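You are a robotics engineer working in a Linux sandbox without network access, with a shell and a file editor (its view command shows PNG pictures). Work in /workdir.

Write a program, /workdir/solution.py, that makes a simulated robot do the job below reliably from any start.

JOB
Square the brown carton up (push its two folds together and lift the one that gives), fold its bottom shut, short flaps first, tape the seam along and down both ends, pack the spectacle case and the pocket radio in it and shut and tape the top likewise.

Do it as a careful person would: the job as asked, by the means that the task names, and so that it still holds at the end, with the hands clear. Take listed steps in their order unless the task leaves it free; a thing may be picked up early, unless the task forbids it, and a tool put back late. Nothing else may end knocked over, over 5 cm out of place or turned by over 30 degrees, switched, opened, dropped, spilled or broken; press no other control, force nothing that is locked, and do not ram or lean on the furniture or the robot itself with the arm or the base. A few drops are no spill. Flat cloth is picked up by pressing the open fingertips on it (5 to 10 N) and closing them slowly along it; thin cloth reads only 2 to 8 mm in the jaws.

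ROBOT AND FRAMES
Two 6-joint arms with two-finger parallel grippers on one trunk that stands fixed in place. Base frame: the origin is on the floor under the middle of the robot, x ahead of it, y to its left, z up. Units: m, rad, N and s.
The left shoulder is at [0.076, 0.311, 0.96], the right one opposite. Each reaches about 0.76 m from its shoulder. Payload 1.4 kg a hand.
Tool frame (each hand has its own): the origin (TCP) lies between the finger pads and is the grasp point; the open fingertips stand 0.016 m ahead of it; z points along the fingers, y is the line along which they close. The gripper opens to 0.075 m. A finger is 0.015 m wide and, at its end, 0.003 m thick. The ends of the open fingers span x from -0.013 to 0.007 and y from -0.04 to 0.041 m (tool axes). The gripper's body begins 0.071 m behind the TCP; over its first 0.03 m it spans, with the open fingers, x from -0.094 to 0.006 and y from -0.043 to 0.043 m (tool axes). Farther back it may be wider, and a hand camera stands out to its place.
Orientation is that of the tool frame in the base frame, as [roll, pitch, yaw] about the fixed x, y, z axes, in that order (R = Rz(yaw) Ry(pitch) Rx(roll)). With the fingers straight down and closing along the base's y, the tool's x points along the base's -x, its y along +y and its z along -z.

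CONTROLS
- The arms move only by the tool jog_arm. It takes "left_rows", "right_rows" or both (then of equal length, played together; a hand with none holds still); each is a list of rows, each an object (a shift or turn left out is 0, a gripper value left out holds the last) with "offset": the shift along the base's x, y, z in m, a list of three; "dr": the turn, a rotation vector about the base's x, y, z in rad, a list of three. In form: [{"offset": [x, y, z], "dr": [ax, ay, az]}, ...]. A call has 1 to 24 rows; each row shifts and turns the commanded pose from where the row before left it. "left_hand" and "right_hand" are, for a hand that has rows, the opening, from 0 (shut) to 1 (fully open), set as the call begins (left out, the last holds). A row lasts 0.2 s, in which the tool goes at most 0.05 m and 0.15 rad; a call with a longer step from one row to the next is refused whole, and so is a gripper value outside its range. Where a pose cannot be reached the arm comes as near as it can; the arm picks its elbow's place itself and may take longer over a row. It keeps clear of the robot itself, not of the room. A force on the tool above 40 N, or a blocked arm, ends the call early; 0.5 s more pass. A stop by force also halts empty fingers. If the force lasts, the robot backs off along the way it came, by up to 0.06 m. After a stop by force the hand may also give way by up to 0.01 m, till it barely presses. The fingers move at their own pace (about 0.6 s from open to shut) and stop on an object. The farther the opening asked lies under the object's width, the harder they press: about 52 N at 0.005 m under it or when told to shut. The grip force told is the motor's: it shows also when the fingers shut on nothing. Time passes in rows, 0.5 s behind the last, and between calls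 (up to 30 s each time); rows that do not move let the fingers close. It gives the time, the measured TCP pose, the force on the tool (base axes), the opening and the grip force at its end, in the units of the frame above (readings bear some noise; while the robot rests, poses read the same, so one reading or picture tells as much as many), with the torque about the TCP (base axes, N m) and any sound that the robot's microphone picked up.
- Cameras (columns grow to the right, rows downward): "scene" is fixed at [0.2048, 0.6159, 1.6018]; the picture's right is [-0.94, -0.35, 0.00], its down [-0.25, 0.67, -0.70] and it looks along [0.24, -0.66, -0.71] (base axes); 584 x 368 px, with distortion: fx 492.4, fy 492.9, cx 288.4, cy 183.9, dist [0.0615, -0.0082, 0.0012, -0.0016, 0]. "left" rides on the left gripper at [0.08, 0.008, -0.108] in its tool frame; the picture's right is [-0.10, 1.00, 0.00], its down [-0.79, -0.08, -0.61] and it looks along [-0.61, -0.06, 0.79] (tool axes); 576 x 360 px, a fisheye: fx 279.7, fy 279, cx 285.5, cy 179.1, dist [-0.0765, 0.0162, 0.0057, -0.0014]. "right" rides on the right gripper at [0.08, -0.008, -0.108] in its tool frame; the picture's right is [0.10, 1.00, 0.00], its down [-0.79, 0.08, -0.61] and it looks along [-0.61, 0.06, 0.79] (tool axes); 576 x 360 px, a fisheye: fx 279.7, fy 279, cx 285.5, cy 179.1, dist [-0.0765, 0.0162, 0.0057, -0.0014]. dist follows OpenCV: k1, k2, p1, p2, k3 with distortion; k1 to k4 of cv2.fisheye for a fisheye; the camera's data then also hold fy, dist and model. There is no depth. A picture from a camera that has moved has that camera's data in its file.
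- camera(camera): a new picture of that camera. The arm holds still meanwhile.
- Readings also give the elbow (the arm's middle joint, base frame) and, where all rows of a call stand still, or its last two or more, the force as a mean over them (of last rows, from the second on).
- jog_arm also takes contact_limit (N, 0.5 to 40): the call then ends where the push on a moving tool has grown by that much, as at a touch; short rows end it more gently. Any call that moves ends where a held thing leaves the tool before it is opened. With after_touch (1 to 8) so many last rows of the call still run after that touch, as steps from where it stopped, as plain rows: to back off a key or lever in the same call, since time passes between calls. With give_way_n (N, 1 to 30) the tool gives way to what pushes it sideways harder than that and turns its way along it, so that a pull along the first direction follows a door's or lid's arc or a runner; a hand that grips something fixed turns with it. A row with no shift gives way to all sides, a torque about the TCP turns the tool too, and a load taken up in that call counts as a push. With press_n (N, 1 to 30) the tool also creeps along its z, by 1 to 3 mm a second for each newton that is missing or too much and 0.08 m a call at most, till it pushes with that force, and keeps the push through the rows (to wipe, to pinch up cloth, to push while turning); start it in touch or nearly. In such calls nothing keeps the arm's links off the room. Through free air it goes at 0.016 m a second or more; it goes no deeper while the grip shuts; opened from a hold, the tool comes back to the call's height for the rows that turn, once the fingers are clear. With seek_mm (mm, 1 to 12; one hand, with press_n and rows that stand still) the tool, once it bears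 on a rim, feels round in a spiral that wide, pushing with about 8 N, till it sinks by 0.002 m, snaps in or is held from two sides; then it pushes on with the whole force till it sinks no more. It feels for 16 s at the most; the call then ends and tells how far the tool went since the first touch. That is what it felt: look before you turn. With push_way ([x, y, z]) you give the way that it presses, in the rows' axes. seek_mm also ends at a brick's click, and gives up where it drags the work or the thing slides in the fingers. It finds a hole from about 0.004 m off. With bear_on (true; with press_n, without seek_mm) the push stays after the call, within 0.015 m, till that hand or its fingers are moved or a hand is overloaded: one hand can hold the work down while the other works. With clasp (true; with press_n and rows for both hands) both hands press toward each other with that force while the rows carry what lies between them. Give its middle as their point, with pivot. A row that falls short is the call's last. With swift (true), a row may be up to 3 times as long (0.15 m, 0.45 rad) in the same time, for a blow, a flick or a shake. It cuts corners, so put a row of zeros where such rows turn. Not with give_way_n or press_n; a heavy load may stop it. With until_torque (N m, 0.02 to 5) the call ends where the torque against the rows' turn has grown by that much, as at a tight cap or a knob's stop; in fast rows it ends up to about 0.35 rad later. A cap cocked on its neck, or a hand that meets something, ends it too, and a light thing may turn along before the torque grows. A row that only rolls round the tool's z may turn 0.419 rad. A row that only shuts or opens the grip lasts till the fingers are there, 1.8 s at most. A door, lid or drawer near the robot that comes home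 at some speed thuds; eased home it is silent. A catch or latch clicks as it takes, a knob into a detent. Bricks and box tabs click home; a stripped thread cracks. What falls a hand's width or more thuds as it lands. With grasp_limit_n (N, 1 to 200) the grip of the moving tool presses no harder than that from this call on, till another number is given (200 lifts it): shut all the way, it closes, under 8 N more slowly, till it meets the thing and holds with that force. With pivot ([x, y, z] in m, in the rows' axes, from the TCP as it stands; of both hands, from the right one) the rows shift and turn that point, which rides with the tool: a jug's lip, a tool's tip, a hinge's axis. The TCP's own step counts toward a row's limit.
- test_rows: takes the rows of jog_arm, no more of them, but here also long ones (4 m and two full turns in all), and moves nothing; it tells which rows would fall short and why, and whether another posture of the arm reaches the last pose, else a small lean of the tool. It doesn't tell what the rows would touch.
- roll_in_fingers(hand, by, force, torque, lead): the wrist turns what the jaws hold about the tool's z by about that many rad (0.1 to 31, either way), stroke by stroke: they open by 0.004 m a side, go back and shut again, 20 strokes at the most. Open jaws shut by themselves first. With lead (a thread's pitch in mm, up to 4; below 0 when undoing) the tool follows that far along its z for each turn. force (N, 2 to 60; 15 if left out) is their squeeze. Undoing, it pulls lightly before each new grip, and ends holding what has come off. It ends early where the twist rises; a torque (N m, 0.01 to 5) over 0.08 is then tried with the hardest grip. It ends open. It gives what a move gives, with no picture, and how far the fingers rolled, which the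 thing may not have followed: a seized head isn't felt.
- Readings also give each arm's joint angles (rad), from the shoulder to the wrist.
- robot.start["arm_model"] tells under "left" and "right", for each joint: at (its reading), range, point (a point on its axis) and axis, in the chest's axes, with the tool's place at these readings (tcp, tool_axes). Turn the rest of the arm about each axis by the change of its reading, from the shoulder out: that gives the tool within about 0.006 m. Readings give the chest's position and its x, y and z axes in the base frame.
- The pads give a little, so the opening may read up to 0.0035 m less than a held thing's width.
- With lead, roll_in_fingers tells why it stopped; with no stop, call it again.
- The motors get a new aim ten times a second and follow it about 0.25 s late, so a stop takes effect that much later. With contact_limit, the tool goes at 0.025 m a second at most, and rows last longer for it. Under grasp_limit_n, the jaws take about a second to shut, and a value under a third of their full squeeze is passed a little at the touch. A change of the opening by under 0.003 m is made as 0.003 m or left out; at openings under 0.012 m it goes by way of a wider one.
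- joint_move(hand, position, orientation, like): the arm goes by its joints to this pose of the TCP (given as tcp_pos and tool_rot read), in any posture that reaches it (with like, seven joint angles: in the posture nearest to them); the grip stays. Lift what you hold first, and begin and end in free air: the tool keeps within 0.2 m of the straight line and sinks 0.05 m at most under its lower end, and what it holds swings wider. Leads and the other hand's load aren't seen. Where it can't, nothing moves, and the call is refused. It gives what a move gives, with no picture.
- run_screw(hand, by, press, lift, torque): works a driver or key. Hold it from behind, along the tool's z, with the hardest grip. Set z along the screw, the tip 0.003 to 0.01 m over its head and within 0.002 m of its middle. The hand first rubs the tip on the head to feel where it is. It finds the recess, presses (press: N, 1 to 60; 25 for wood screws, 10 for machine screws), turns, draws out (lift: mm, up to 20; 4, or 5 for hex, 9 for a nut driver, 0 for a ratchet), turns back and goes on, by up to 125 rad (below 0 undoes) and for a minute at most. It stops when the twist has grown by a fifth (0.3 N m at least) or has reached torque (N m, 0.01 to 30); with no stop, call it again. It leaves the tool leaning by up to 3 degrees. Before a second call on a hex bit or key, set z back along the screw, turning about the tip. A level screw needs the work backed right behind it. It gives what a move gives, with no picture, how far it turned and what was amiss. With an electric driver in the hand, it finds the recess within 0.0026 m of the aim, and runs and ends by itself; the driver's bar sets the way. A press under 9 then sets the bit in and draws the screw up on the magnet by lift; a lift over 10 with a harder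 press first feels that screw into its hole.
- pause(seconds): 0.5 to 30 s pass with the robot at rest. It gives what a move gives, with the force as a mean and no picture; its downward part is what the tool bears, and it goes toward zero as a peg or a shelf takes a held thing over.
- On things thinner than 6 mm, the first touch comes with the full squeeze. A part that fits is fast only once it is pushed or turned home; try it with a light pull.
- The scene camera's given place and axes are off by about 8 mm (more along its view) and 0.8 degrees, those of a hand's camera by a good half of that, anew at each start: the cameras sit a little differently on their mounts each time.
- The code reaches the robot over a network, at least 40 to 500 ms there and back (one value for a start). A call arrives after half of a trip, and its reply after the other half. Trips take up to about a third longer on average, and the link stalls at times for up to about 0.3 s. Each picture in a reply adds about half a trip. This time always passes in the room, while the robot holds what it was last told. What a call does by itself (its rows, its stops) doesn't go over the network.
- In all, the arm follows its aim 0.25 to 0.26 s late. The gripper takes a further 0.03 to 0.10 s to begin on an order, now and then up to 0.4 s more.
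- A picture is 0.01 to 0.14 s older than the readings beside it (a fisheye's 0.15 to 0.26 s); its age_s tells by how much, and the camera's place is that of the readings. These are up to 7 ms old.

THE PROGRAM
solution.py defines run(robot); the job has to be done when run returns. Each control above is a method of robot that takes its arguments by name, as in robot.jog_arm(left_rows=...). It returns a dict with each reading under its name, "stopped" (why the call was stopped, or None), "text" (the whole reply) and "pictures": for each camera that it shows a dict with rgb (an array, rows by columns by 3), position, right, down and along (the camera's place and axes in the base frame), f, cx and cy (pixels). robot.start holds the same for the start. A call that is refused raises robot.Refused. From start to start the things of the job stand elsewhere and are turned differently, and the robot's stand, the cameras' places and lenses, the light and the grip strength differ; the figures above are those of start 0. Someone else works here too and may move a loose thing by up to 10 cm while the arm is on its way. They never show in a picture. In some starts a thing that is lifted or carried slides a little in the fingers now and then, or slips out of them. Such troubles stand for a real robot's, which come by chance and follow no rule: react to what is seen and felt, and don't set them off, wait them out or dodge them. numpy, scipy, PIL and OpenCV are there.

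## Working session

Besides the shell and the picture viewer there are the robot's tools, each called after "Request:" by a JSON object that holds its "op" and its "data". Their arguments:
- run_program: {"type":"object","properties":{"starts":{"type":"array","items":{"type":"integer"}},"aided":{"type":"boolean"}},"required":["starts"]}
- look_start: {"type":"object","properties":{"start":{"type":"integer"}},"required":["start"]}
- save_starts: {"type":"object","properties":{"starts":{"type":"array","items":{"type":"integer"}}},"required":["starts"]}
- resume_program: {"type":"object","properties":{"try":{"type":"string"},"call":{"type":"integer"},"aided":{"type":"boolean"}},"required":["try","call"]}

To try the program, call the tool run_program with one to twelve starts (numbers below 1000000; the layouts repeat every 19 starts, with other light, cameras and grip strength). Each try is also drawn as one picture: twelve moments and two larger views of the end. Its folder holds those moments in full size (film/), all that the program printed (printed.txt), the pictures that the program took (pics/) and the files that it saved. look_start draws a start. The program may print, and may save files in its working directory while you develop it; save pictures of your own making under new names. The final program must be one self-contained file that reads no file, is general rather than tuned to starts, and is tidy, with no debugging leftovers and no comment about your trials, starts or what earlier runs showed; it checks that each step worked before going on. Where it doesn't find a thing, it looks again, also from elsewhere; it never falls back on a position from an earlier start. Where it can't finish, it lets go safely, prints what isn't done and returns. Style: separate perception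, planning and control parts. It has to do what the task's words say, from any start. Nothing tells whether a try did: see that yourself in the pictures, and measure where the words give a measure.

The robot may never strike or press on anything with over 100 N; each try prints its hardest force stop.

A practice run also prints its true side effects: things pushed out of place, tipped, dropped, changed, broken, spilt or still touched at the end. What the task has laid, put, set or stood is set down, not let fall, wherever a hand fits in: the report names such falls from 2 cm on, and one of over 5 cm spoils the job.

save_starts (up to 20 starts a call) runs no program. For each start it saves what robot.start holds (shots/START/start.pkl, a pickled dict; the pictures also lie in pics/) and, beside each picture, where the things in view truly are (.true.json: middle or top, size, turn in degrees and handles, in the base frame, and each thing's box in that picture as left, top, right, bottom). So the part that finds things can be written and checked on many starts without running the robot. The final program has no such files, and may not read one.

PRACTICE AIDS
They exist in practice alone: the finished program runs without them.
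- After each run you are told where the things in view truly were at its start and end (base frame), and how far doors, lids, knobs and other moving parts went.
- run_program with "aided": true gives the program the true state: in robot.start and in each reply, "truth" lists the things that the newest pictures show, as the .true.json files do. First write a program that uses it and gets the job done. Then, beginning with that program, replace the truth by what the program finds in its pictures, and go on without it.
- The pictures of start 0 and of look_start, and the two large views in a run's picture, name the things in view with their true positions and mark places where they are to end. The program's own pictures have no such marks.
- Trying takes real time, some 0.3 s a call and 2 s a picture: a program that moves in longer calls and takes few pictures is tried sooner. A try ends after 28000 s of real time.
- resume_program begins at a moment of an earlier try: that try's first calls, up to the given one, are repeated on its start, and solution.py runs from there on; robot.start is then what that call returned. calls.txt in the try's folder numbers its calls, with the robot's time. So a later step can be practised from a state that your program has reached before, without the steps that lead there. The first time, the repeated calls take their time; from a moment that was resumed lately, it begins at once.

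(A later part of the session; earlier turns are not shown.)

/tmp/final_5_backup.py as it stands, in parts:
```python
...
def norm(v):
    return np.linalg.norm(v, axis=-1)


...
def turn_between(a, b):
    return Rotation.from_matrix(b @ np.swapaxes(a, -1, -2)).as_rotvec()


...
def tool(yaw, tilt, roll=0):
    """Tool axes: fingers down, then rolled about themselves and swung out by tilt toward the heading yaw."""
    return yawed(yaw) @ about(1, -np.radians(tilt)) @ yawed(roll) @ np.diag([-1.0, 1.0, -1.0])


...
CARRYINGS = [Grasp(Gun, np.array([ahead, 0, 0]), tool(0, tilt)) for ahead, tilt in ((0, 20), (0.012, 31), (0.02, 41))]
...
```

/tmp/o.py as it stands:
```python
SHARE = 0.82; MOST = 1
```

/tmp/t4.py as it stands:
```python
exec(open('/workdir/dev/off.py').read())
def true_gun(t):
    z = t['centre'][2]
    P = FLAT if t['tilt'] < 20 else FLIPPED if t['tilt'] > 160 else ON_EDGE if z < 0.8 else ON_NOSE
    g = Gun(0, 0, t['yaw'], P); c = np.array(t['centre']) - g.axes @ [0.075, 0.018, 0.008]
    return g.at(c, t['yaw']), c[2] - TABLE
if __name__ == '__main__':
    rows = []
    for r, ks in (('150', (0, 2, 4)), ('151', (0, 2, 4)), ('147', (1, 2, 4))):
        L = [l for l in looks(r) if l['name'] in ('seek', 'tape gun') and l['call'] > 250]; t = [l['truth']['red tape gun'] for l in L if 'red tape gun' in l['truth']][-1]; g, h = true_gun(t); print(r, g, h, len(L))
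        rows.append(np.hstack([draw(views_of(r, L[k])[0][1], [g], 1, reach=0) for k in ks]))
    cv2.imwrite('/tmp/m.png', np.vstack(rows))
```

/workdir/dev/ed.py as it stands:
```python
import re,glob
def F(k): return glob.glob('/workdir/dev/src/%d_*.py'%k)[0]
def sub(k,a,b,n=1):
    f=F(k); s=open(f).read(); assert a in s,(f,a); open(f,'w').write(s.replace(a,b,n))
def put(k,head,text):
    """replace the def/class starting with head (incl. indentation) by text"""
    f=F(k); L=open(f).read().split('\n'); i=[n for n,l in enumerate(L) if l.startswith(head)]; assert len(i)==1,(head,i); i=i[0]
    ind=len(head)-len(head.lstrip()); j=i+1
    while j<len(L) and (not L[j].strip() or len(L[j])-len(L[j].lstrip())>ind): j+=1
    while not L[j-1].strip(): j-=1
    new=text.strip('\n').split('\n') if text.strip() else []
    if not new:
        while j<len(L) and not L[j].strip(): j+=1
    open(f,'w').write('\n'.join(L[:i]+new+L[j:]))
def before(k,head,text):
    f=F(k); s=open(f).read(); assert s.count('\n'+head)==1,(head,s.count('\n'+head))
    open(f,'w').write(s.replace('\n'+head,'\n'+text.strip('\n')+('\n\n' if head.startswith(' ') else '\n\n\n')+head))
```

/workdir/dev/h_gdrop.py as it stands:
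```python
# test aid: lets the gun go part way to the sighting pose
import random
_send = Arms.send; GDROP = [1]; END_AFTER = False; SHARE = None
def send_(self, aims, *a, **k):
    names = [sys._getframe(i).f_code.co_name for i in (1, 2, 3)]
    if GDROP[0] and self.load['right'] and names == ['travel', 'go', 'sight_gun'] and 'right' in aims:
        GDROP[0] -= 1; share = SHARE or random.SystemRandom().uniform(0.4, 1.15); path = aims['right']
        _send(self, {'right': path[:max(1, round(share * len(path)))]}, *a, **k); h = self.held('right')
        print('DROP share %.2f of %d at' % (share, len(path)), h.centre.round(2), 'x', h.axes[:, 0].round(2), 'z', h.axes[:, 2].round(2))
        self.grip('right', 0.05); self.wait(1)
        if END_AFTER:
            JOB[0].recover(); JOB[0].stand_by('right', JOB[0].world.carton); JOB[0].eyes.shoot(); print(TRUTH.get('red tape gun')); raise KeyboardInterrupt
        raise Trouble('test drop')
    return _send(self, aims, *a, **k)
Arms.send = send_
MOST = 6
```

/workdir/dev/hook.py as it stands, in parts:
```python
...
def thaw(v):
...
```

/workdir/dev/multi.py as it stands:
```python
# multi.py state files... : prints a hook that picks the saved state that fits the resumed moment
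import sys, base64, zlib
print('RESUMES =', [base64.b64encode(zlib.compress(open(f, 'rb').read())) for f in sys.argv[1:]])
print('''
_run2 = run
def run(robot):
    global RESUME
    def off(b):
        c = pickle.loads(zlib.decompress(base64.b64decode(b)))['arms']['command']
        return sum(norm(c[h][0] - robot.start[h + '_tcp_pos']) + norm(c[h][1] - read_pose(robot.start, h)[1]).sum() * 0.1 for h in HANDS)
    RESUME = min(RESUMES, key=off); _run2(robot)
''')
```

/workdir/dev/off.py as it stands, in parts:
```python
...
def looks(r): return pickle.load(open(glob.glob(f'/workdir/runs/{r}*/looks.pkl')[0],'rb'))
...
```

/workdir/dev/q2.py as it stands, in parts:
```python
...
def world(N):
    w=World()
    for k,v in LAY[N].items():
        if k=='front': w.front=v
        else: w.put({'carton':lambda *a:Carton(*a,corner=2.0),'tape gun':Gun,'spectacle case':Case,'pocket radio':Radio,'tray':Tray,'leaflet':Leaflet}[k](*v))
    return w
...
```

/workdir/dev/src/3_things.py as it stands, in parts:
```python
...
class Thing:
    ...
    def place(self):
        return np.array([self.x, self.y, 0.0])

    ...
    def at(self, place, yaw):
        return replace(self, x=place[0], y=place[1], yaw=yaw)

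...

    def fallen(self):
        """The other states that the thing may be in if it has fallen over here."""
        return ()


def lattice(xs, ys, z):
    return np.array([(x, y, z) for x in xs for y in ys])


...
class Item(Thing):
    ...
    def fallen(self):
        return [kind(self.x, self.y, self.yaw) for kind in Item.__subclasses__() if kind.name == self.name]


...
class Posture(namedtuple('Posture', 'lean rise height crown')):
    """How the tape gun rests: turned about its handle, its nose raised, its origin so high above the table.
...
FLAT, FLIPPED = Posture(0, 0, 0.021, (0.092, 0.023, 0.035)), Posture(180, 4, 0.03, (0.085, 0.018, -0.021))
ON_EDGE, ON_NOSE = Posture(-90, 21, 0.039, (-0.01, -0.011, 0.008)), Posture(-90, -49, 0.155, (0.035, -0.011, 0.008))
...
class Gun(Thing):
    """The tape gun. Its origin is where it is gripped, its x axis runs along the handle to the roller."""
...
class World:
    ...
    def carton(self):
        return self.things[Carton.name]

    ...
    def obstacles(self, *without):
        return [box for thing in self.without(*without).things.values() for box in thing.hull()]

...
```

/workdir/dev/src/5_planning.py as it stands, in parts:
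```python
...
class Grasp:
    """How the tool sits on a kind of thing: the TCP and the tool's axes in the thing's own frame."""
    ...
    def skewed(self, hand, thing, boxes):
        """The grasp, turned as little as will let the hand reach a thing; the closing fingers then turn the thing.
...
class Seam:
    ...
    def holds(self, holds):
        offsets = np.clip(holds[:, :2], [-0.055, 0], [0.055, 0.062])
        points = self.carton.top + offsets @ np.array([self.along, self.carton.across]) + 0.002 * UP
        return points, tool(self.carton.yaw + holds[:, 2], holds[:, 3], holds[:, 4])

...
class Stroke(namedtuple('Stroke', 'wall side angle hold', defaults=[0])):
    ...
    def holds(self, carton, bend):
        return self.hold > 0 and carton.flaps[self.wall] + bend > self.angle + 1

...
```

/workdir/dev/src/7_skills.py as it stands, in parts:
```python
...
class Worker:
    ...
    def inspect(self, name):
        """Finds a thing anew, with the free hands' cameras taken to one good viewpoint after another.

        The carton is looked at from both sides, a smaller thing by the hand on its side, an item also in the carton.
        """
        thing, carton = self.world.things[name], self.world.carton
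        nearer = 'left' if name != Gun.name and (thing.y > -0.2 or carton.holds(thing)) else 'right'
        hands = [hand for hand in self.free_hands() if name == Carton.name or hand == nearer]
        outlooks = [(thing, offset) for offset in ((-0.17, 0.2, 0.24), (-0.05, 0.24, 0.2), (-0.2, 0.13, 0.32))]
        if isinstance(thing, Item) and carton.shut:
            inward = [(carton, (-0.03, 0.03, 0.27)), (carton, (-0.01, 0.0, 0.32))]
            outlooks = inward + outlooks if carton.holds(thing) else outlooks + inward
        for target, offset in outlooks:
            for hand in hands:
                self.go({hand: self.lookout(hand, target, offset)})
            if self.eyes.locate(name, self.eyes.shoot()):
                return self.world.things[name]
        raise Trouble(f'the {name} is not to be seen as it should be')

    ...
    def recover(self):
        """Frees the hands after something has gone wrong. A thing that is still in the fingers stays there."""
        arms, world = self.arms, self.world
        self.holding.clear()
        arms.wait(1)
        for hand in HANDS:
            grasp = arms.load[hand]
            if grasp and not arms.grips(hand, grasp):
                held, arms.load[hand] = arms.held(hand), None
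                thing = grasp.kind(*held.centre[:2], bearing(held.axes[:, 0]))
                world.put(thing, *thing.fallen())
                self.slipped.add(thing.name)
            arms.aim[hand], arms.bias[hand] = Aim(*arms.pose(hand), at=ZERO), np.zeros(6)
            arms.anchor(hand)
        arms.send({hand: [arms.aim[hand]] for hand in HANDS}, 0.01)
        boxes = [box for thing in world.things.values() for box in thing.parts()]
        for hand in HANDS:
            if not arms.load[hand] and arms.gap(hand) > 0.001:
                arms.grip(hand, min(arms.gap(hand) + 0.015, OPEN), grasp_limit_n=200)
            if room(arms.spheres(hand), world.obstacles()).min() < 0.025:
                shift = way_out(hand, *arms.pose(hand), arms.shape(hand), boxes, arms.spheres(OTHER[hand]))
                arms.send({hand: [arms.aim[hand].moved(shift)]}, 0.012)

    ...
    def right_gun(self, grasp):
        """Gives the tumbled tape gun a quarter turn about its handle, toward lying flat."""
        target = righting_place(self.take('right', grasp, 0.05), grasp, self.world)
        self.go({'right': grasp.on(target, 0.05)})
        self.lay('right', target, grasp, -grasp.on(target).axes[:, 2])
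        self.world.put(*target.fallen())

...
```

```bash
cd /workdir/dev; (timeout 500 python /tmp/t8.py 104 2>&1 > /tmp/t8a.out &  timeout 500 python /tmp/t8.py 109 131 > /tmp/t8b.out 2>&1; wait); cat /tmp/t8a.out /tmp/t8b.out | sed 's/np.float64//g; s/array//g' > /tmp/t8.out; sort -k6 -n /tmp/t8.out | cut -c1-170 | head -20; wc -l /tmp/t8.out;  grep -v "(0, 0)" /tmp/t8.out | head; awk '{print $6-$NF}' /tmp/t8.out | sort -n | head -8
```

```text
131_start1040 216 check 5 worth 0.00 (0, 0) [ 0.449 -0.679] 8 red 0.00 | truth None 2nd 0.00
131_start1044 203 check 5 worth 0.00 (0, 0) [ 0.438 -0.648] 28 red 0.43 | truth None 2nd 0.00
skip 201
skip 203
skip 205
skip 206
skip 206
skip 208
skip 208
skip 209
skip 210
skip 211
skip 213
skip 214
skip 216
skip 217
skip 222
skip 223
skip 225
skip 225
145 /tmp/t8.out
skip 206
skip 211
skip 216
skip 232
skip 238
skip 341
skip 721
skip 799
skip 804
skip 820
-820
-804
-799
-770
-753
-753
-748
-737
```

```bash
cd /workdir/dev; grep -v skip /tmp/t8.out > /tmp/t8.o2; sort -k6 -n /tmp/t8.o2 | cut -c1-170 | head -24; wc -l /tmp/t8.o2;  grep -v "(0, 0)" /tmp/t8.o2 | head; awk '{print $6-$NF}' /tmp/t8.o2 | sort -n | head -12 | tr '\n' ' '; grep -o "red [0-9.-]*" /tmp/t8.o2 | sort -k2 -n | head -12 | tr '\n' ' '
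```

```text
131_start1040 216 check 5 worth 0.00 (0, 0) [ 0.449 -0.679] 8 red 0.00 | truth None 2nd 0.00
131_start1044 203 check 5 worth 0.00 (0, 0) [ 0.438 -0.648] 28 red 0.43 | truth None 2nd 0.00
131_start1044 230 check 5 worth 0.66 (0, 0) [ 0.42  -0.638] 33 red 0.93 | truth (([ 0.43 , -0.628]), 33.0, 0) 2nd 0.53
131_start1044 236 approach 5 worth 0.66 (0, 0) [ 0.418 -0.638] 33 red 0.64 | truth (([ 0.43 , -0.628]), 33.0, 0) 2nd 0.48
131_start1040 221 inspect 5 worth 0.72 (0, 0) [ 0.448 -0.684] 7 red 0.88 | truth (([ 0.443, -0.679]), 7.0, 0) 2nd 0.33
131_start1044 213 approach 5 worth 0.75 (0, 0) [ 0.436 -0.644] 24 red 0.99 | truth (([ 0.446, -0.634]), 24.0, 0) 2nd 0.51
131_start1044 208 inspect 5 worth 0.76 (0, 0) [ 0.435 -0.644] 24 red 0.55 | truth (([ 0.446, -0.634]), 24.0, 0) 2nd 0.56
131_start1040 226 approach 5 worth 0.78 (0, 0) [ 0.453 -0.683] 7 red 1.00 | truth (([ 0.443, -0.679]), 7.0, 0) 2nd 0.26
131_start1040 248 approach 5 worth 0.78 (0, 0) [ 0.409 -0.652] 32 red 0.70 | truth (([ 0.406, -0.649]), 32.0, 0) 2nd 0.66
131_start1040 242 check 1 worth 0.79 (0, 0) [ 0.412 -0.651] 32 red 0.95 | truth (([ 0.406, -0.649]), 32.0, 0) 2nd 0.00
10 /tmp/t8.o2
0 0 0.12 0.13 0.18 0.2 0.24 0.39 0.52 0.79 red 0.00 red 0.43 red 0.55 red 0.64 red 0.70 red 0.88 red 0.93 red 0.95 red 0.99 red 1.00 
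```

```bash
cd /workdir/dev; cat > /tmp/e.py <<'E'
from ed import *
sub(3, '''        """The other states that the thing may be in if it has fallen over here."""
        return ()
''', '''        """The other states that the thing may be in if it has fallen over here."""
        return ()

    def dropped(self):
        """The states that the thing may be in after it has left the fingers here, the likeliest first."""
        return self, *self.fallen()
''')
sub(3, '''    def fallen(self):
        return [replace(self, posture=posture) for posture in (FLAT, FLIPPED, ON_EDGE, ON_NOSE)]
''', '''    def fallen(self):
        return () if self.posture == FLAT else self.dropped()

    def dropped(self):
        return [replace(self, posture=posture) for posture in (FLAT, FLIPPED, ON_EDGE, ON_NOSE)]
''')
sub(7, 'world.put(thing, *thing.fallen())', 'world.put(*thing.dropped())')
sub(7, 'self.world.put(*target.fallen())', 'self.world.put(*target.dropped())')
sub(7, '''            outlooks = inward + outlooks if carton.holds(thing) else outlooks + inward
''', '''            outlooks = inward + outlooks if carton.holds(thing) else outlooks + inward
        elif name == Gun.name:
            outlooks += [(thing.at((x, y), 0), (-0.2, 0.1, 0.32)) for x, y in ((0.7, -0.5), (0.45, -0.6))]
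''')
E
PYTHONPATH=. python /tmp/e.py; cat go.sh; cat /tmp/multi.py | cut -c1-200 | head; echo "SHARE = 0.82; MOST = 6" > /tmp/o.py; cd ..; dev/go.sh -s turning /tmp/multi.py dev/h_gdrop.py /tmp/o.py
```

```text
#!/bin/bash
# go.sh [-s 'stop step'] [-r runs/NNN_startS/state_C.pkl] [extra hook files]: dev build
cd /workdir; : > /tmp/opt.py
while getopts "s:r:" o; do case $o in
 s) echo "STOP = '$OPTARG'" >> /tmp/opt.py;;
 r) python -c "import base64,zlib;print('RESUME =',repr(base64.b64encode(zlib.compress(open('$OPTARG','rb').read()))))" >> /tmp/opt.py;;
esac; done; shift $((OPTIND-1))
cat dev/src/*.py dev/note.py dev/hook.py /tmp/opt.py "$@" > solution.py; python -m py_compile solution.py
RESUMES = [b'eJzNWXlAjGv7biURRURZsrUg4UQRz5uK0qYkHPQx1WQmU1Mz04YW7WXaNFlCKqFIaVOKZ6JspbSnPa3SUZ2T/US/ae7h4/sdvn+/94+Zd3mW+7nf+76u635eX7HYRkUh/uHFUWGL2ZJoNI6piDBbjMkiO3PYMiySM9XpkCKLQla0obNYdEcOW9SBbsM

_run2 = run
def run(robot):
    global RESUME
    def off(b):
        c = pickle.loads(zlib.decompress(base64.b64decode(b)))['arms']['command']
        return sum(norm(c[h][0] - robot.start[h + '_tcp_pos']) + norm(c[h][1] - read_pose(robot.start, h)[1]).sum() * 0.1 for h in HANDS)
    RESUME = min(RESUMES, key=off); _run2(robot)
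```

Request:
{"op": "resume_program", "data": {"try": "131_start1044", "call": 230, "aided": true}}

```text
start 1044: the program ran to its end; ended at 843 s after 234 calls; force stops 0; side effects: none; picture: runs/152_start1044/film.png
truly, at the start (base frame, m): brown carton middle [0.462, -0.156, 0.737], turned -77.0 degrees; spectacle case middle [0.451, 0.243, 0.757], turned -69.0 degrees; brown carton inside top [0.424, -0.165, 0.813], turned -77.0 degrees; pocket radio middle [0.477, 0.166, 0.77], turned 17.0 degrees; brown carton front bottom flap middle [0.381, -0.175, 0.737], turned to 0.0 degrees (shut 90.0, open 0.0); brown carton left bottom flap middle [0.377, -0.14, 0.743], turned to 0.0 degrees (shut 90.0, open 0.0); brown carton back bottom flap middle [0.413, -0.321, 0.746], turned to 0.0 degrees (shut 90.0, open 0.0); brown carton left wall middle [0.455, -0.122, 0.743], turned to 2.0 degrees (shut 90.0, open 0.0); brown carton back wall middle [0.495, -0.303, 0.746], turned to 178.0 degrees (shut 90.0, open 0.0); brown carton left top flap middle [0.533, -0.105, 0.743], turned to 0.0 degrees (shut 90.0, open 0.0); brown carton front top flap middle [0.544, -0.138, 0.737], turned to 0.0 degrees (shut 90.0, open 0.0); brown carton back top flap middle [0.577, -0.284, 0.746], turned to 0.0 degrees (shut 90.0, open 0.0); lost property tray middle [0.464, 0.205, 0.742], turned -71.0 degrees
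truly, at the end (base frame, m): brown carton middle [0.439, -0.166, 0.856], turned -28.0 degrees; spectacle case middle [0.451, 0.243, 0.757], turned -69.0 degrees; brown carton inside top [0.475, -0.098, 0.896], turned -28.0 degrees; pocket radio middle [0.477, 0.166, 0.77], turned 17.0 degrees; brown carton left bottom flap middle [0.412, -0.066, 0.896], turned to 94.0 degrees (shut 90.0, open 0.0); brown carton front bottom flap middle [0.457, -0.132, 0.902], turned to 90.4 degrees (shut 90.0, open 0.0); brown carton left wall middle [0.379, -0.047, 0.856], turned to 87.4 degrees (shut 90.0, open 0.0); brown carton back bottom flap middle [0.499, -0.067, 0.902], turned to 90.5 degrees (shut 90.0, open 0.0); brown carton right bottom flap middle [0.544, -0.132, 0.892], turned to 99.3 degrees (shut 90.0, open 0.0); brown carton back wall middle [0.517, -0.033, 0.856], turned to 92.6 degrees (shut 90.0, open 0.0); brown carton right wall middle [0.577, -0.151, 0.856], turned to 87.4 degrees (shut 90.0, open 0.0); brown carton left top flap middle [0.38, -0.048, 0.777], turned to 1.2 degrees (shut 90.0, open 0.0); brown carton front top flap middle [0.44, -0.165, 0.773], turned to 0.7 degrees (shut 90.0, open 0.0); brown carton back top flap middle [0.516, -0.033, 0.773], turned to 0.4 degrees (shut 90.0, open 0.0); red tape gun middle [0.556, -0.404, 0.764], turned 54.0 degrees; lost property tray middle [0.464, 0.205, 0.742], turned -71.0 degrees
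truly, parts that move: brown carton front bottom flap turns from 90 (shut) to 0 (open) degrees: 0 at the start, 0 to 90.4 on the way, 90.4 at the end; brown carton left bottom flap turns from 90 (shut) to 0 (open) degrees: 0 at the start, 0 to 94 on the way, 94 at the end; brown carton back bottom flap turns from 90 (shut) to 0 (open) degrees: 0 at the start, 0 to 90.5 on the way, 90.5 at the end; brown carton left wall turns from 90 (shut) to 0 (open) degrees: 2 at the start, 2 to 87.4 on the way, 87.4 at the end; brown carton back wall turns from 90 (shut) to 0 (open) degrees: 178 at the start, 92.6 to 178 on the way, 92.6 at the end; brown carton left top flap turns from 90 (shut) to 0 (open) degrees: 0 at the start, 0 to 1.2 on the way, 1.2 at the end; brown carton front top flap turns from 90 (shut) to 0 (open) degrees: 0 at the start, 0 to 1 on the way, 0.7 at the end; brown carton back top flap turns from 90 (shut) to 0 (open) degrees: 0 at the start, 0 to 0.5 on the way, 0.4 at the end
#230 taping the b DROP share 0.82 of 38 at [ 0.66 -0.29  1.09] x [-0.27  0.06 -0.96] z [-0.75 -0.64  0.17]
  #245 heard thud
#246 TROUBLE ['seal', 'tape', 'sight_gun', 'go', 'travel', 'send_']
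Trouble: test drop.
gun tape(0.795 -0.430 108.9) -2.97
draw 0 [-2 0 0] -6.88 (0.813 0.098 -0.574)
draw 0.25 [8 9 0] -7 (0.808 0.0857 -0.582)
draw 0.5 [-37 7 -50] -7 (0.803 0.0738 -0.591)
draw 0.75 [-23 2 -45] -7 (0.798 0.0622 -0.6)
draw 1 [-14 4 -34] -7 (0.791 0.0509 -0.609)
draw 1 [-16 6 -34] -7 (0.791 0.0509 -0.609)
gun tape(0.693 -0.458 93.8) -0.49
draw 0 [-1 1 2] -7 (0.676 -0.246 -0.695)
draw 0.25 [6 6 -2] -7 (0.676 -0.246 -0.695)
draw 0.5 [2 3 -2] -7 (0.676 -0.246 -0.695)
draw 0.75 [-1 1 -2] -7 (0.676 -0.246 -0.695)
draw 1 [0 -1 -2] -7 (0.676 -0.246 -0.695)
draw 1 [0 -1 -2] -7 (0.676 -0.246 -0.695)
gun tape(0.552 -0.493 104.5) 0.43
  #328 STOP stopped in row 6 (right hand): the held thing left the tool; the commanded pose is now the measured one []
#328 TROUBLE ['seal', 'tape', 'sight_gun', 'go', 'travel', 'send_', 'follow_', 'jog', 'move']
Trouble: stopped in row 6 (right hand): the held thing left the tool; the commanded pose is now the measured one.
gun tape(0.626 -0.515 62.1) 0.12
draw 0 [-2 -2 0] -7 (0.719 0 -0.695)
draw 0.25 [6 -1 1] -7 (0.719 0 -0.695)
draw 0.5 [1 -4 -2] -7 (0.719 0 -0.695)
draw 0.75 [0 -1 -2] -7 (0.719 0 -0.695)
draw 1 [0 -2 -2] -7 (0.719 0 -0.695)
draw 1 [-1 -1 -2] -7 (0.719 0 -0.695)
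gun tape(0.530 -0.478 46.7) 0.55
load 0.714 [-10 1 0] (1.71 -0.445 -0.368)
taped TTTTTTTTTTT
#464 turning the  end #464 t=842 cpu=34
```

Request:
{"op": "resume_program", "data": {"try": "128_start1034", "call": 236, "aided": true}}

```text
start 1034: the program ran to its end; ended at 625 s after 167 calls; force stops 0; side effects: none; picture: runs/153_start1034/film.png
truly, at the start (base frame, m): brown carton middle [0.479, 0.015, 0.737], turned -93.0 degrees; spectacle case middle [0.58, 0.296, 0.757], turned -105.0 degrees; brown carton inside top [0.44, 0.017, 0.813], turned -93.0 degrees; pocket radio middle [0.556, 0.218, 0.77], turned -19.0 degrees; red tape gun middle [0.519, -0.489, 0.764], turned -15.0 degrees; brown carton right bottom flap middle [0.391, -0.166, 0.739], turned to -0.0 degrees (shut 90.0, open 0.0); brown carton back bottom flap middle [0.389, -0.131, 0.746], turned to 0.0 degrees (shut 90.0, open 0.0); brown carton right wall middle [0.471, -0.17, 0.739], turned to 2.0 degrees (shut 90.0, open 0.0); brown carton back wall middle [0.473, -0.135, 0.746], turned to 178.0 degrees (shut 90.0, open 0.0); brown carton back top flap middle [0.556, -0.138, 0.746], turned to 0.0 degrees (shut 90.0, open 0.0)
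truly, at the end (base frame, m): brown carton middle [0.417, -0.152, 0.856], turned -34.0 degrees; spectacle case middle [0.58, 0.296, 0.757], turned -105.0 degrees; brown carton inside top [0.459, -0.088, 0.896], turned -34.0 degrees; pocket radio middle [0.556, 0.218, 0.77], turned -19.0 degrees; brown carton left bottom flap middle [0.4, -0.05, 0.894], turned to 96.8 degrees (shut 90.0, open 0.0); brown carton front bottom flap middle [0.438, -0.12, 0.902], turned to 90.4 degrees (shut 90.0, open 0.0); brown carton left wall middle [0.369, -0.027, 0.856], turned to 87.4 degrees (shut 90.0, open 0.0); brown carton back bottom flap middle [0.486, -0.059, 0.902], turned to 90.4 degrees (shut 90.0, open 0.0); brown carton right bottom flap middle [0.524, -0.129, 0.895], turned to 94.4 degrees (shut 90.0, open 0.0); brown carton back wall middle [0.507, -0.027, 0.856], turned to 92.6 degrees (shut 90.0, open 0.0); brown carton right wall middle [0.555, -0.151, 0.856], turned to 87.4 degrees (shut 90.0, open 0.0); brown carton left top flap middle [0.369, -0.027, 0.777], turned to 0.1 degrees (shut 90.0, open 0.0); brown carton front top flap middle [0.417, -0.151, 0.773], turned to 0.5 degrees (shut 90.0, open 0.0); brown carton back top flap middle [0.507, -0.028, 0.773], turned to 0.4 degrees (shut 90.0, open 0.0); red tape gun middle [0.481, -0.39, 0.764], turned 69.0 degrees; lost property tray middle [0.568, 0.258, 0.742], turned -107.0 degrees
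truly, parts that move: brown carton right bottom flap turns from 90 (shut) to 0 (open) degrees: -0 at the start, -0 to 94.4 on the way, 94.4 at the end; brown carton back bottom flap turns from 90 (shut) to 0 (open) degrees: 0 at the start, 0 to 90.4 on the way, 90.4 at the end; brown carton right wall turns from 90 (shut) to 0 (open) degrees: 2 at the start, 2 to 87.4 on the way, 87.4 at the end; brown carton back wall turns from 90 (shut) to 0 (open) degrees: 178 at the start, 92.6 to 178 on the way, 92.6 at the end; brown carton back top flap turns from 90 (shut) to 0 (open) degrees: 0 at the start, 0 to 0.7 on the way, 0.4 at the end; brown carton front bottom flap turns from 90 (shut) to 0 (open) degrees: 52.1 at the start, 52 to 90.5 on the way, 90.4 at the end; brown carton left bottom flap turns from 90 (shut) to 0 (open) degrees: 96.9 at the start, 96.8 to 96.9 on the way, 96.8 at the end; brown carton left wall turns from 90 (shut) to 0 (open) degrees: 87.4 at the start, 87.4 to 87.5 on the way, 87.4 at the end
#236 taping the b DROP share 0.82 of 34 at [ 0.64 -0.27  1.18] x [-0.12  0.09 -0.99] z [-0.73 -0.68  0.02]
  #250 heard thud
#251 TROUBLE ['seal', 'tape', 'sight_gun', 'go', 'travel', 'send_']
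Trouble: test drop.
gun tape(0.766 -0.346 118.7) -2.03
draw 0 [-3 1 2] -7 (0.719 0 -0.695)
draw 0.25 [4 6 -4] -7 (0.719 0 -0.695)
draw 0.5 [0 4 -5] -7 (0.719 0 -0.695)
draw 0.75 [-1 1 -5] -7 (0.719 0 -0.695)
draw 1 [-1 0 -5] -7 (0.719 0 -0.695)
draw 1 [-1 0 -5] -7 (0.719 0 -0.695)
gun tape(0.580 -0.425 140.5) 0.25
load 0.819 [-11 2 4] (4.6 -1.14 -0.0112)
taped TTTTTTTTTT.
#403 turning the  end #403 t=625 cpu=25
```

Request:
{"op": "resume_program", "data": {"try": "140_start1065", "call": 258, "aided": true}}

```text
start 1065: the program ran to its end; ended at 768 s after 131 calls; force stops 0; side effects: found tray was pushed out of place; picture: runs/154_start1065/film.png
truly, at the start (base frame, m): brown carton middle [0.514, -0.186, 0.737], turned -93.0 degrees; spectacle case middle [0.569, 0.103, 0.757], turned -68.0 degrees; brown carton inside top [0.475, -0.184, 0.813], turned -93.0 degrees; pocket radio middle [0.597, 0.026, 0.77], turned 18.0 degrees; brown carton back bottom flap middle [0.423, -0.331, 0.746], turned to 0.0 degrees (shut 90.0, open 0.0); brown carton front bottom flap middle [0.431, -0.181, 0.737], turned to 0.0 degrees (shut 90.0, open 0.0); brown carton left bottom flap middle [0.436, -0.146, 0.743], turned to 0.0 degrees (shut 90.0, open 0.0); brown carton back wall middle [0.506, -0.335, 0.746], turned to 178.0 degrees (shut 90.0, open 0.0); brown carton left wall middle [0.516, -0.151, 0.743], turned to 2.0 degrees (shut 90.0, open 0.0); brown carton back top flap middle [0.59, -0.34, 0.746], turned to 0.0 degrees (shut 90.0, open 0.0); brown carton front top flap middle [0.598, -0.19, 0.737], turned to 0.0 degrees (shut 90.0, open 0.0); brown carton left top flap middle [0.596, -0.155, 0.743], turned to 0.0 degrees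 (shut 90.0, open 0.0)
truly, at the end (base frame, m): brown carton middle [0.421, -0.161, 0.856], turned -35.0 degrees; spectacle case middle [0.577, 0.205, 0.757], turned -83.0 degrees; pocket radio middle [0.583, 0.123, 0.77], turned 2.0 degrees; red tape gun middle [0.681, -0.434, 0.784], turned 109.0 degrees; carton leaflet middle [0.848, -0.242, 0.868], turned -88.0 degrees; brown carton left bottom flap middle [0.407, -0.059, 0.895], turned to 95.3 degrees (shut 90.0, open 0.0); brown carton left wall middle [0.377, -0.035, 0.856], turned to 87.4 degrees (shut 90.0, open 0.0); brown carton back bottom flap middle [0.497, -0.063, 0.925], turned to 52.5 degrees (shut 90.0, open 0.0); brown carton back wall middle [0.515, -0.039, 0.856], turned to 92.6 degrees (shut 90.0, open 0.0); brown carton front bottom flap middle [0.439, -0.136, 0.925], turned to 52.6 degrees (shut 90.0, open 0.0); brown carton left top flap middle [0.377, -0.036, 0.777], turned to 1.3 degrees (shut 90.0, open 0.0); brown carton right top flap middle [0.56, -0.164, 0.777], turned to -0.0 degrees (shut 90.0, open 0.0); lost property tray middle [0.582, 0.165, 0.742], turned -85.0 degrees; brown carton back top flap middle [0.515, -0.039, 0.773], turned to 0.6 degrees (shut 90.0, open 0.0); brown carton right bottom flap middle [0.53, -0.141, 0.894], turned to 96.0 degrees (shut 90.0, open 0.0)
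truly, parts that move: brown carton back bottom flap turns from 90 (shut) to 0 (open) degrees: 0 at the start, 0 to 52.5 on the way, 52.5 at the end; brown carton front bottom flap turns from 90 (shut) to 0 (open) degrees: 0 at the start, 0 to 52.6 on the way, 52.6 at the end; brown carton left bottom flap turns from 90 (shut) to 0 (open) degrees: 0 at the start, 0 to 95.3 on the way, 95.3 at the end; brown carton back wall turns from 90 (shut) to 0 (open) degrees: 178 at the start, 92.6 to 178 on the way, 92.6 at the end; brown carton left wall turns from 90 (shut) to 0 (open) degrees: 2 at the start, 2 to 87.4 on the way, 87.4 at the end; brown carton back top flap turns from 90 (shut) to 0 (open) degrees: 0 at the start, 0 to 0.6 on the way, 0.6 at the end; brown carton front top flap turns from 90 (shut) to 0 (open) degrees: 0 at the start, 0 to 0.4 on the way, 0.4 at the end; brown carton left top flap turns from 90 (shut) to 0 (open) degrees: 0 at the start, 0 to 1.3 on the way, 1.3 at the end
#258 taping the b DROP share 0.82 of 37 at [ 0.67 -0.35  1.17] x [-0.15  0.24 -0.96] z [-0.92 -0.38  0.05]
  #273 heard thud
#274 TROUBLE ['seal', 'tape', 'sight_gun', 'go', 'travel', 'send_']
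Trouble: test drop.
  #285 look NO 0.00/11.1,0.00/8.5,0.00/10.5,0.00/7.8 0.00/8.7,0.00/8.4,0.00/23.1,0.00/50.6 tape(0.663 -0.348 99.2) ERR -98 155 z0.784 y-21.8 t90 
gun tape(0.763 -0.518 120.4) -0.78
draw 0 [-2 -1 1] -6.3 (0.882 -0.159 -0.443)
  #302 STOP stopped in row 9 (right hand): the arm was blocked (hand on something outside); the commanded pose is now the measured one []
#302 TROUBLE ['seal', 'retrieve_gun', 'park_gun', 'move_gun', 'gun_in_reach', 'draw_gun', 'draw', 'send_', 'follow_', 'jog', 'move']
Trouble: stopped in row 9 (right hand): the arm was blocked (hand on something outside); the commanded pose is now the measured one.
gun tape(0.723 -0.516 107.6) -0.36
  #322 STOP stopped in row 14 (right hand): the arm was blocked (hand on something outside); the commanded pose is now the measured one []
#322 TROUBLE ['seal', 'retrieve_gun', 'park_gun', 'move_gun', 'gun_in_reach', 'draw_gun', 'draw', 'send_', 'follow_', 'jog', 'move']
Trouble: stopped in row 14 (right hand): the arm was blocked (hand on something outside); the commanded pose is now the measured one.
gun tape(0.724 -0.513 108.3) -0.36
  #345 STOP stopped in row 14 (right hand): the arm was blocked (hand on something outside); the commanded pose is now the measured one []
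#345 TROUBLE ['seal', 'retrieve_gun', 'park_gun', 'move_gun', 'gun_in_reach', 'draw_gun', 'draw', 'send_', 'follow_', 'jog', 'move']
Trouble: stopped in row 14 (right hand): the arm was blocked (hand on something outside); the commanded pose is now the measured one.
gun tape(0.723 -0.515 107.8) -0.36
  #367 STOP stopped in row 14 (right hand): the arm was blocked (hand on something outside); the commanded pose is now the measured one []
#367 TROUBLE ['seal', 'retrieve_gun', 'park_gun', 'move_gun', 'gun_in_reach', 'draw_gun', 'draw', 'send_', 'follow_', 'jog', 'move']
Trouble: stopped in row 14 (right hand): the arm was blocked (hand on something outside); the commanded pose is now the measured one.
gun tape(0.724 -0.512 108.3) -0.36
  #389 STOP stopped in row 14 (right hand): the arm was blocked (hand on something outside); the commanded pose is now the measured one []
#389 TROUBLE ['seal', 'retrieve_gun', 'park_gun', 'move_gun', 'gun_in_reach', 'draw_gun', 'draw', 'send_', 'follow_', 'jog', 'move']
end #389 t=768 cpu=29
```

```bash
cd /workdir; ls runs/154_start1065 runs/154_start1065/film; sed -n '/^ *29[0-9]/,/^ *32[3]/p' runs/154_start1065/calls.txt | head -40; cat dev/hook.py | cut -c1-220 | head -90
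```

```text
runs/154_start1065:
calls.txt
detail.txt
film
film.png
looks.pkl
pics
printed.txt
solution.py
state_258.pkl

runs/154_start1065/film:
00_509s.png
01_527s.png
02_554s.png
03_567s.png
04_582s.png
05_613s.png
06_625s.png
07_657s.png
08_697s.png
09_703s.png
10_739s.png
11_768s.png
290 575.9 s camera
291 580.0 s pause
292 580.5 s camera
293 581.2 s camera
294 581.9 s camera
295 588.5 s jog_arm
296 594.3 s jog_arm
297 596.8 s jog_arm
298 598.1 s jog_arm
299 600.1 s jog_arm
300 601.9 s jog_arm
301 605.6 s jog_arm
302 609.0 s jog_arm
303 611.0 s pause
304 612.1 s joint_move
305 613.3 s joint_move
306 614.5 s jog_arm
307 616.8 s jog_arm
308 618.2 s pause
309 618.7 s camera
310 619.4 s camera
311 620.1 s camera
312 622.6 s pause
313 623.1 s camera
314 623.9 s camera
315 624.5 s camera
316 628.3 s jog_arm
317 634.5 s jog_arm
318 636.7 s jog_arm
319 638.1 s jog_arm
320 640.0 s jog_arm
321 641.8 s jog_arm
322 646.2 s jog_arm
323 648.1 s pause


# ---- dev hook: truth log, saved state
import pickle, base64, zlib, traceback, sys, time, dataclasses, os
CALL = [0]; NO = [0]; TRUTH = {}; SHOTS = []; LOG = []; STOP = None; RESUME = None; JOB = [None]
def freeze(v):
    if isinstance(v, type): return ('@t', v.__name__)
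    if isinstance(v, Packing): return ('@p', v.kind.__name__, PACKINGS[v.kind].index(v))
    if dataclasses.is_dataclass(v): return ('@d', type(v).__name__, {f.name: freeze(getattr(v, f.name)) for f in dataclasses.fields(v)})
    if isinstance(v, (World, Calibration)): return ('@o', type(v).__name__, freeze(vars(v)))
    if isinstance(v, (Stroke, Box, Posture)): return ('@s', tuple(v), type(v).__name__)
    if isinstance(v, dict): return {k: freeze(x) for k, x in v.items()}
    if isinstance(v, (list, tuple)): return type(v)(freeze(x) for x in v)
    return v.copy() if isinstance(v, np.ndarray) else v
def thaw(v):
    if isinstance(v, tuple) and v and isinstance(v[0], str):
        if v[0] == '@t': return globals()[v[1]]
        if v[0] == '@p': return PACKINGS[globals()[v[1]]][v[2]]
        if v[0] == '@s': return globals()[v[2]](*v[1])
        if v[0] == '@d':
            K = globals()[v[1]]; return K(**{k: thaw(x) for k, x in v[2].items() if k in {f.name for f in dataclasses.fields(K)}})
        if v[0] == '@o':
            o = globals()[v[1]](); vars(o).update(thaw(v[2])); return o
    if isinstance(v, dict): return {k: thaw(x) for k, x in v.items()}
    if isinstance(v, (list, tuple)): return type(v)(thaw(x) for x in v)
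    return v
def true_carton(T):
    W = {n.split()[2]: t for n, t in T.items() if n.endswith('wall')}; C = {k: np.array(t['centre']) for k, t in W.items()}
    f = T.get('brown carton'); o = {}
    if f: C['front'] = np.array(f['centre']); o['yaw'] = f['yaw']; o['tilt'] = f['tilt']
    for k in ('left', 'right', 'back'):
        if k in W: o['corner'] = W[k]['now'] if k != 'back' else 180 - W[k]['now']; break
    for a, b in (('front', 'back'), ('left', 'right')):
        if a in C and b in C: o['c'] = (C[a] + C[b]) / 2
    if 'c' not in o and f and f['tilt'] < 3 and 'corner' in o: o['c'] = C['front'] + 0.075 * cos(o['corner']) * heading(f['yaw'])
    if 'left' in C and 'right' in C: o['yaw'] = bearing(C['right'] - C['left']); o['roll'] = np.degrees(np.arcsin(unit(C['right'] - C['left'])[2]))
    o['flaps'] = ' '.join(m[0] + ':' + '/'.join('%.0f' % T[n]['now'] if n in T else '-' for n in ('brown carton %s %s flap' % (w, m) for w in ('left', 'right', 'front', 'back'))) for m in ('bottom', 'top'))
    return o
def true_other(T, name):
    n = {'tape gun': 'red tape gun', 'tray': 'lost property tray'}.get(name, name)
    if n not in T: return None
    t = T[n]; c = np.array(t['centre'])
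    if name == 'tape gun': c = c + yawed(t['yaw']) @ [-0.075, -0.018, 0]
    return dict(c=c, yaw=t['yaw'] + 90 * (name in ('spectacle case', 'tray')), tilt=t['tilt'])
def versus(thing, T):
    o = true_carton(T) if thing.name == 'carton' else true_other(T, thing.name)
    if not o or not T: return ''
    s = 'ERR'
    if 'c' in o: s += ' %.0f %.0f' % tuple(1000 * (thing.place - o['c'])[:2]) + ' z%.3f' % o['c'][2]
    if 'yaw' in o: s += ' y%.1f' % wrap(thing.yaw - o['yaw'], 180)
    if 'tilt' in o: s += ' t%d' % o['tilt']
    if 'corner' in o: s += ' c=%.0f' % o['corner']
    return s + ' ' + o.get('flaps', '')
_call, _view, _locate, _shoot, _survey = Arms.call, Eyes.view, Eyes.locate, Eyes.shoot, Eyes.survey
def call_(self, control, **a):
    CALL[0] += 1; r = _call(self, control, **a)
    if control == 'camera': TRUTH.update({t['name']: t for t in r.get('truth', [])})
    if r.get('stopped') or any('out of reach' in k for k in r): both('  #%d STOP' % CALL[0], str(r.get('stopped'))[:150], [k[:5] + str(r[k])[:90] for k in r if 'out of reach' in k])
    if r.get('heard') and str(r['heard']).replace('rip', '').replace('snap', '').strip(', '): both('  #%d heard' % CALL[0], str(r['heard'])[:60])
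    return r
def view_(self, name, picture, reading):
    v = _view(self, name, picture, reading)
    v.raw = dict(name=name, call=CALL[0] if reading is not self.arms.robot.start else 0, lens={k: x for k, x in picture.items() if k != 'rgb'}, tint=v.tint,
                 reading={k: x for k, x in reading.items() if k not in ('pictures', 'text', 'truth', 'arm_model')}, shapes={h: hand_spheres(reading[h + '_finger_gap']) for h in HANDS})
    return v
def shoot_(self, *a, **k):
    TRUTH.clear(); return _shoot(self, *a, **k)
def dump():
    pickle.dump(LOG, open('looks.pkl', 'wb'))
def locate_(self, name, views, *a, **k):
    LOG.append(dict(name=name, call=CALL[0], views=[v.raw for v in views], world=freeze(self.world), cal=freeze(self.calibration), truth=dict(TRUTH), args=freeze((a, k)),
                    by=[sys._getframe(i).f_code.co_name for i in (1, 2, 3)])); dump()
    SEEN.clear(); ok = _locate(self, name, views, *a, **k)
    NO[0] += not ok
    (both if not ok and NO[0] < 7 or 'look' not in QUIET else lambda *a: print(*a, file=DETAIL, flush=True))('  #%d look' % CALL[0], 'ok' if ok else 'NO', *SEEN, _fmt(self.world.things[name]), versus(self.world.things[na
    return ok
_load = Eyes.locate_load
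def load_(self, hand, views):
    LOG.append(dict(name='load', call=CALL[0], views=[v.raw for v in views], world=freeze(self.world), cal=freeze(self.calibration), truth=dict(TRUTH), hand=hand, load=freeze(self.arms.load[hand]), by=[sys._getframe(i).f
    return _load(self, hand, views)
Eyes.locate_load = load_
def survey_(self, views):
    ok = _survey(self, views); print('  #%d survey' % CALL[0], ok, *[n[:4] + ' ' + versus(t, TRUTH).split(' b:')[0] for n, t in self.world.things.items() if n != 'leaflet']); return ok
Arms.call, Eyes.view, Eyes.locate, Eyes.shoot, Eyes.survey = call_, view_, locate_, shoot_, survey_
def both(*a): print(*a); print(*a, file=DETAIL, flush=True)
TROUBLES = []; MOST = 3
SEEN = []; _note = note
def note(tag, *a):
    if tag == 'locate': SEEN.append(','.join('%.2f/%.1f' % (s.agreement, 1000 * s.doubt) for s in a[1]))
    elif tag == 'TROUBLE':
```

View /workdir/runs/154_start1065/film.png

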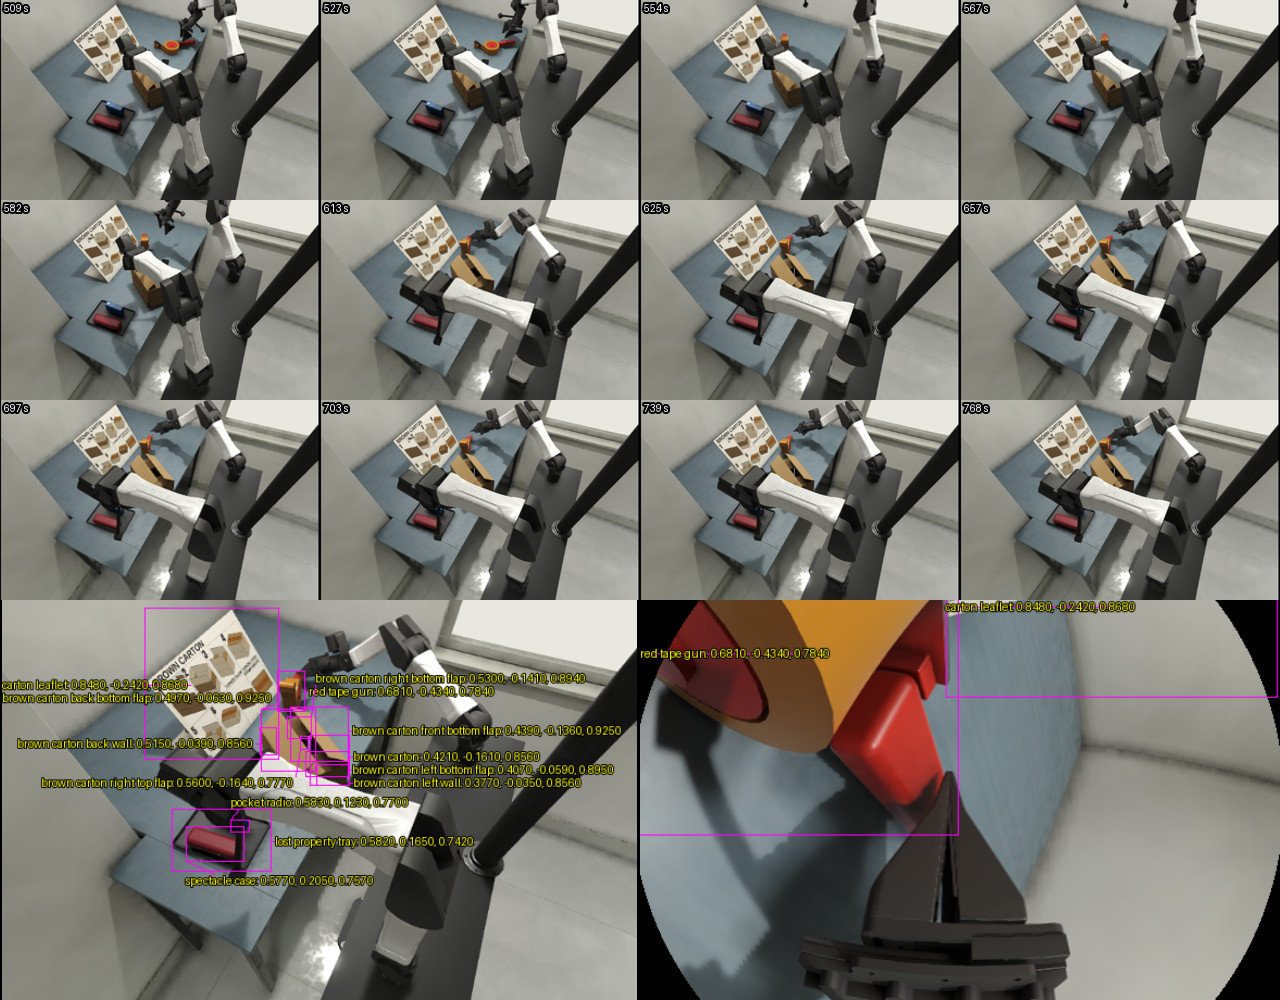

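```bash
cd /workdir/dev; cat > /tmp/t9.py <<'E'
exec(open('/tmp/t4.py').read().split("if __name__")[0])
note = lambda *a: None
SIDE = [Grasp(Gun, np.array([a, 0, 0.002]), tool(0, tilt, roll)) for roll in (0, 180) for a, tilt in ((-0.01, -40), (0, -20), (0.005, 0), (0.012, 20), (0.02, 40))]
cases = []
for r, c in (('151', 274), ('146', 284), ('147', 280), ('154', 294), ('154', 311)):
    l = [l for l in looks(r) if l['call'] >= c and 'red tape gun' in l['truth']][0]; w = thaw(l['world']); g = true_gun(l['truth']['red tape gun'])[0]; boxes = w.obstacles('tape gun'); print(r, g.place[:2].round(2), g.yaw, g.posture[:2])
    for name, G in (('carry', CARRYINGS + REVERSED_CARRYINGS), ('side', SIDE), ('edge', EDGE_GRASPS)):
        o = [gr.skewed('right', g, boxes) for gr in G]
        print('   ', name, *['%.2f/%.0f' % (e, np.degrees(norm(turn_between(sk.axes, gr.axes)))) for (sk, e), gr in zip(o, G)])
E
python /tmp/t9.py 2>&1 | sed 's/np.float64//g; s/array//g'; grep -A12 "#29[4-9]\|^gun" ../runs/154_start1065/detail.txt | head -30 | cut -c1-200
```

```text
Traceback (most recent call last):
  File "/tmp/t9.py", line 6, in <module>
    l = [l for l in looks(r) if l['call'] >= c and 'red tape gun' in l['truth']][0]; w = thaw(l['world']); g = true_gun(l['truth']['red tape gun'])[0]; boxes = w.obstacles('tape gun'); print(r, g.place[:2].round(2), g.yaw, g.posture[:2])
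                                                                                         ~~~~^^^^^^^^^^^^
  File "/workdir/dev/hook.py", line 23, in thaw
    o = globals()[v[1]](); vars(o).update(thaw(v[2])); return o
                                          ~~~~^^^^^^
  File "/workdir/dev/hook.py", line 24, in thaw
    if isinstance(v, dict): return {k: thaw(x) for k, x in v.items()}
                                       ~~~~^^^
  File "/workdir/dev/hook.py", line 24, in thaw
    if isinstance(v, dict): return {k: thaw(x) for k, x in v.items()}
                                       ~~~~^^^
  File "/workdir/dev/hook.py", line 21, in thaw
    K = globals()[v[1]]; return K(**{k: thaw(x) for k, x in v[2].items() if k in {f.name for f in dataclasses.fields(K)}})
                                        ~~~~^^^
  File "/workdir/dev/hook.py", line 19, in thaw
    if v[0] == '@s': return globals()[v[2]](*v[1])
                            ~~~~~~~~~~~~~~~^^^^^^^
TypeError: Posture.__new__() missing 1 required positional argument: 'crown'
  #294 look ok 0.83/6.1 tape(0.763 -0.518 120.4) ERR 2 -15 z0.784 y-0.6 t90 
place reaching_place 0.782 (0.552 -0.464 120) -5.08
attitude right 0.522 (-2.92 17.4 1.73) 
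  #301 lead right 0.090 ['draw', 'track', 'sweep', 'send_'] [ 0.    0.    0.   -0.01 -0.01  0.01]
  #302 STOP stopped in row 9 (right hand): the arm was blocked (hand on something outside); the commanded pose is now the measured one []
  #302 lead right 0.103 ['draw', 'track', 'sweep', 'send_'] [ 0.    0.01 -0.01 -0.01 -0.01  0.01]
#302 TROUBLE ['seal', 'retrieve_gun', 'park_gun', 'move_gun', 'gun_in_reach', 'draw_gun', 'draw', 'send_', 'follow_', 'jog', 'move']
  #311 look ok 0.86/4.9 C(0.477 -0.105 -35.2 up c88.0 [95, 85, 54, 52]) ERR 9 -5 z0.856 y-0.0 t90 c=87 b:95/96/53/52 t:1/-0/0/1
  #315 look ok 0.90/5.8 tape(0.723 -0.516 107.6) ERR 3 -17 z0.784 y-0.4 t90 
place reaching_place 0.815 (0.542 -0.476 108) -4.14
attitude right 1.13 (3.21 7.54 -0.512) 
  #322 STOP stopped in row 14 (right hand): the arm was blocked (hand on something outside); the commanded pose is now the measured one []
  #322 lead right 0.098 ['draw', 'track', 'sweep', 'send_'] [ 0.    0.01 -0.01 -0.01  0.    0.  ]
```

```bash
cd /workdir/dev; python - <<'E'
s = open('hook.py').read()
s = s.replace("        if v[0] == '@s': return", "        if v[0] == '@s' and v[2] == 'Posture' and len(v[1]) == 3: return Posture(*v[1], FLAT.crown)\n        if v[0] == '@s': return")
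open('hook.py', 'w').write(s)
E
python /tmp/t9.py 2>&1 | sed 's/np.float64//g; s/array//g'
```

```text
151 [ 0.76 -0.38] 136.0 (-90, 21)
    carry -3.98/31 -5.69/33 -7.15/32 -3.00/7 -2.30/2 -1.47/0
    side 0.31/12 0.26/14 -0.17/12 -3.65/29 -6.98/32 -0.14/21 -0.83/13 -2.15/2 -6.00/29 -9.16/29
    edge -1.85/53 -4.25/53 -1.19/43 -7.02/53 -3.73/53 -0.69/61 -0.35/45
146 [ 0.67 -0.46] 58.0 (-90, 21)
    carry -0.15/32 -0.18/34 -0.31/37 -0.12/34 -0.13/34 -0.38/31
    side -0.11/27 -0.10/33 0.16/20 0.02/25 -0.28/37 -1.82/0 -0.15/31 -0.11/33 -0.20/38 -0.87/33
    edge 0.07/24 0.19/18 -0.16/36 0.18/18 0.15/20 -0.13/25 -0.75/34
147 [ 0.71 -0.33] 88.0 (-90, -49)
    carry -0.12/34 -0.17/36 -0.33/39 0.55/0 0.55/0 -0.29/21
    side -2.86/4 -0.99/11 -0.52/19 -0.12/34 -0.31/39 -1.44/16 -0.79/4 0.55/0 0.55/0 0.55/0
    edge -0.67/40 -0.82/42 -1.46/39 -1.13/45 -0.51/41 -0.25/40 -0.81/45
154 [ 0.75 -0.51] 121.0 (-90, 21)
    carry -1.95/17 -5.37/29 -6.93/29 -3.14/7 -2.42/2 -1.61/0
    side 0.30/12 0.25/14 -0.36/6 -1.54/13 -6.74/29 -0.28/19 -0.93/10 -2.27/2 -4.00/14 -8.99/29
    edge -1.62/68 -3.73/61 -0.89/54 -7.09/53 -2.37/73 -0.83/69 -0.57/54
154 [ 0.71 -0.5 ] 108.0 (-90, 21)
    carry -0.46/18 -1.20/16 -4.24/21 -1.13/12 -0.71/24 -0.41/30
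    side 0.31/12 0.26/14 0.16/20 -0.23/18 -4.04/20 0.08/23 -0.02/29 -0.64/28 -1.85/11 -6.05/39
    edge -0.72/56 -1.53/66 -0.34/44 -3.95/61 -0.89/72 -0.48/51 -0.26/41
```

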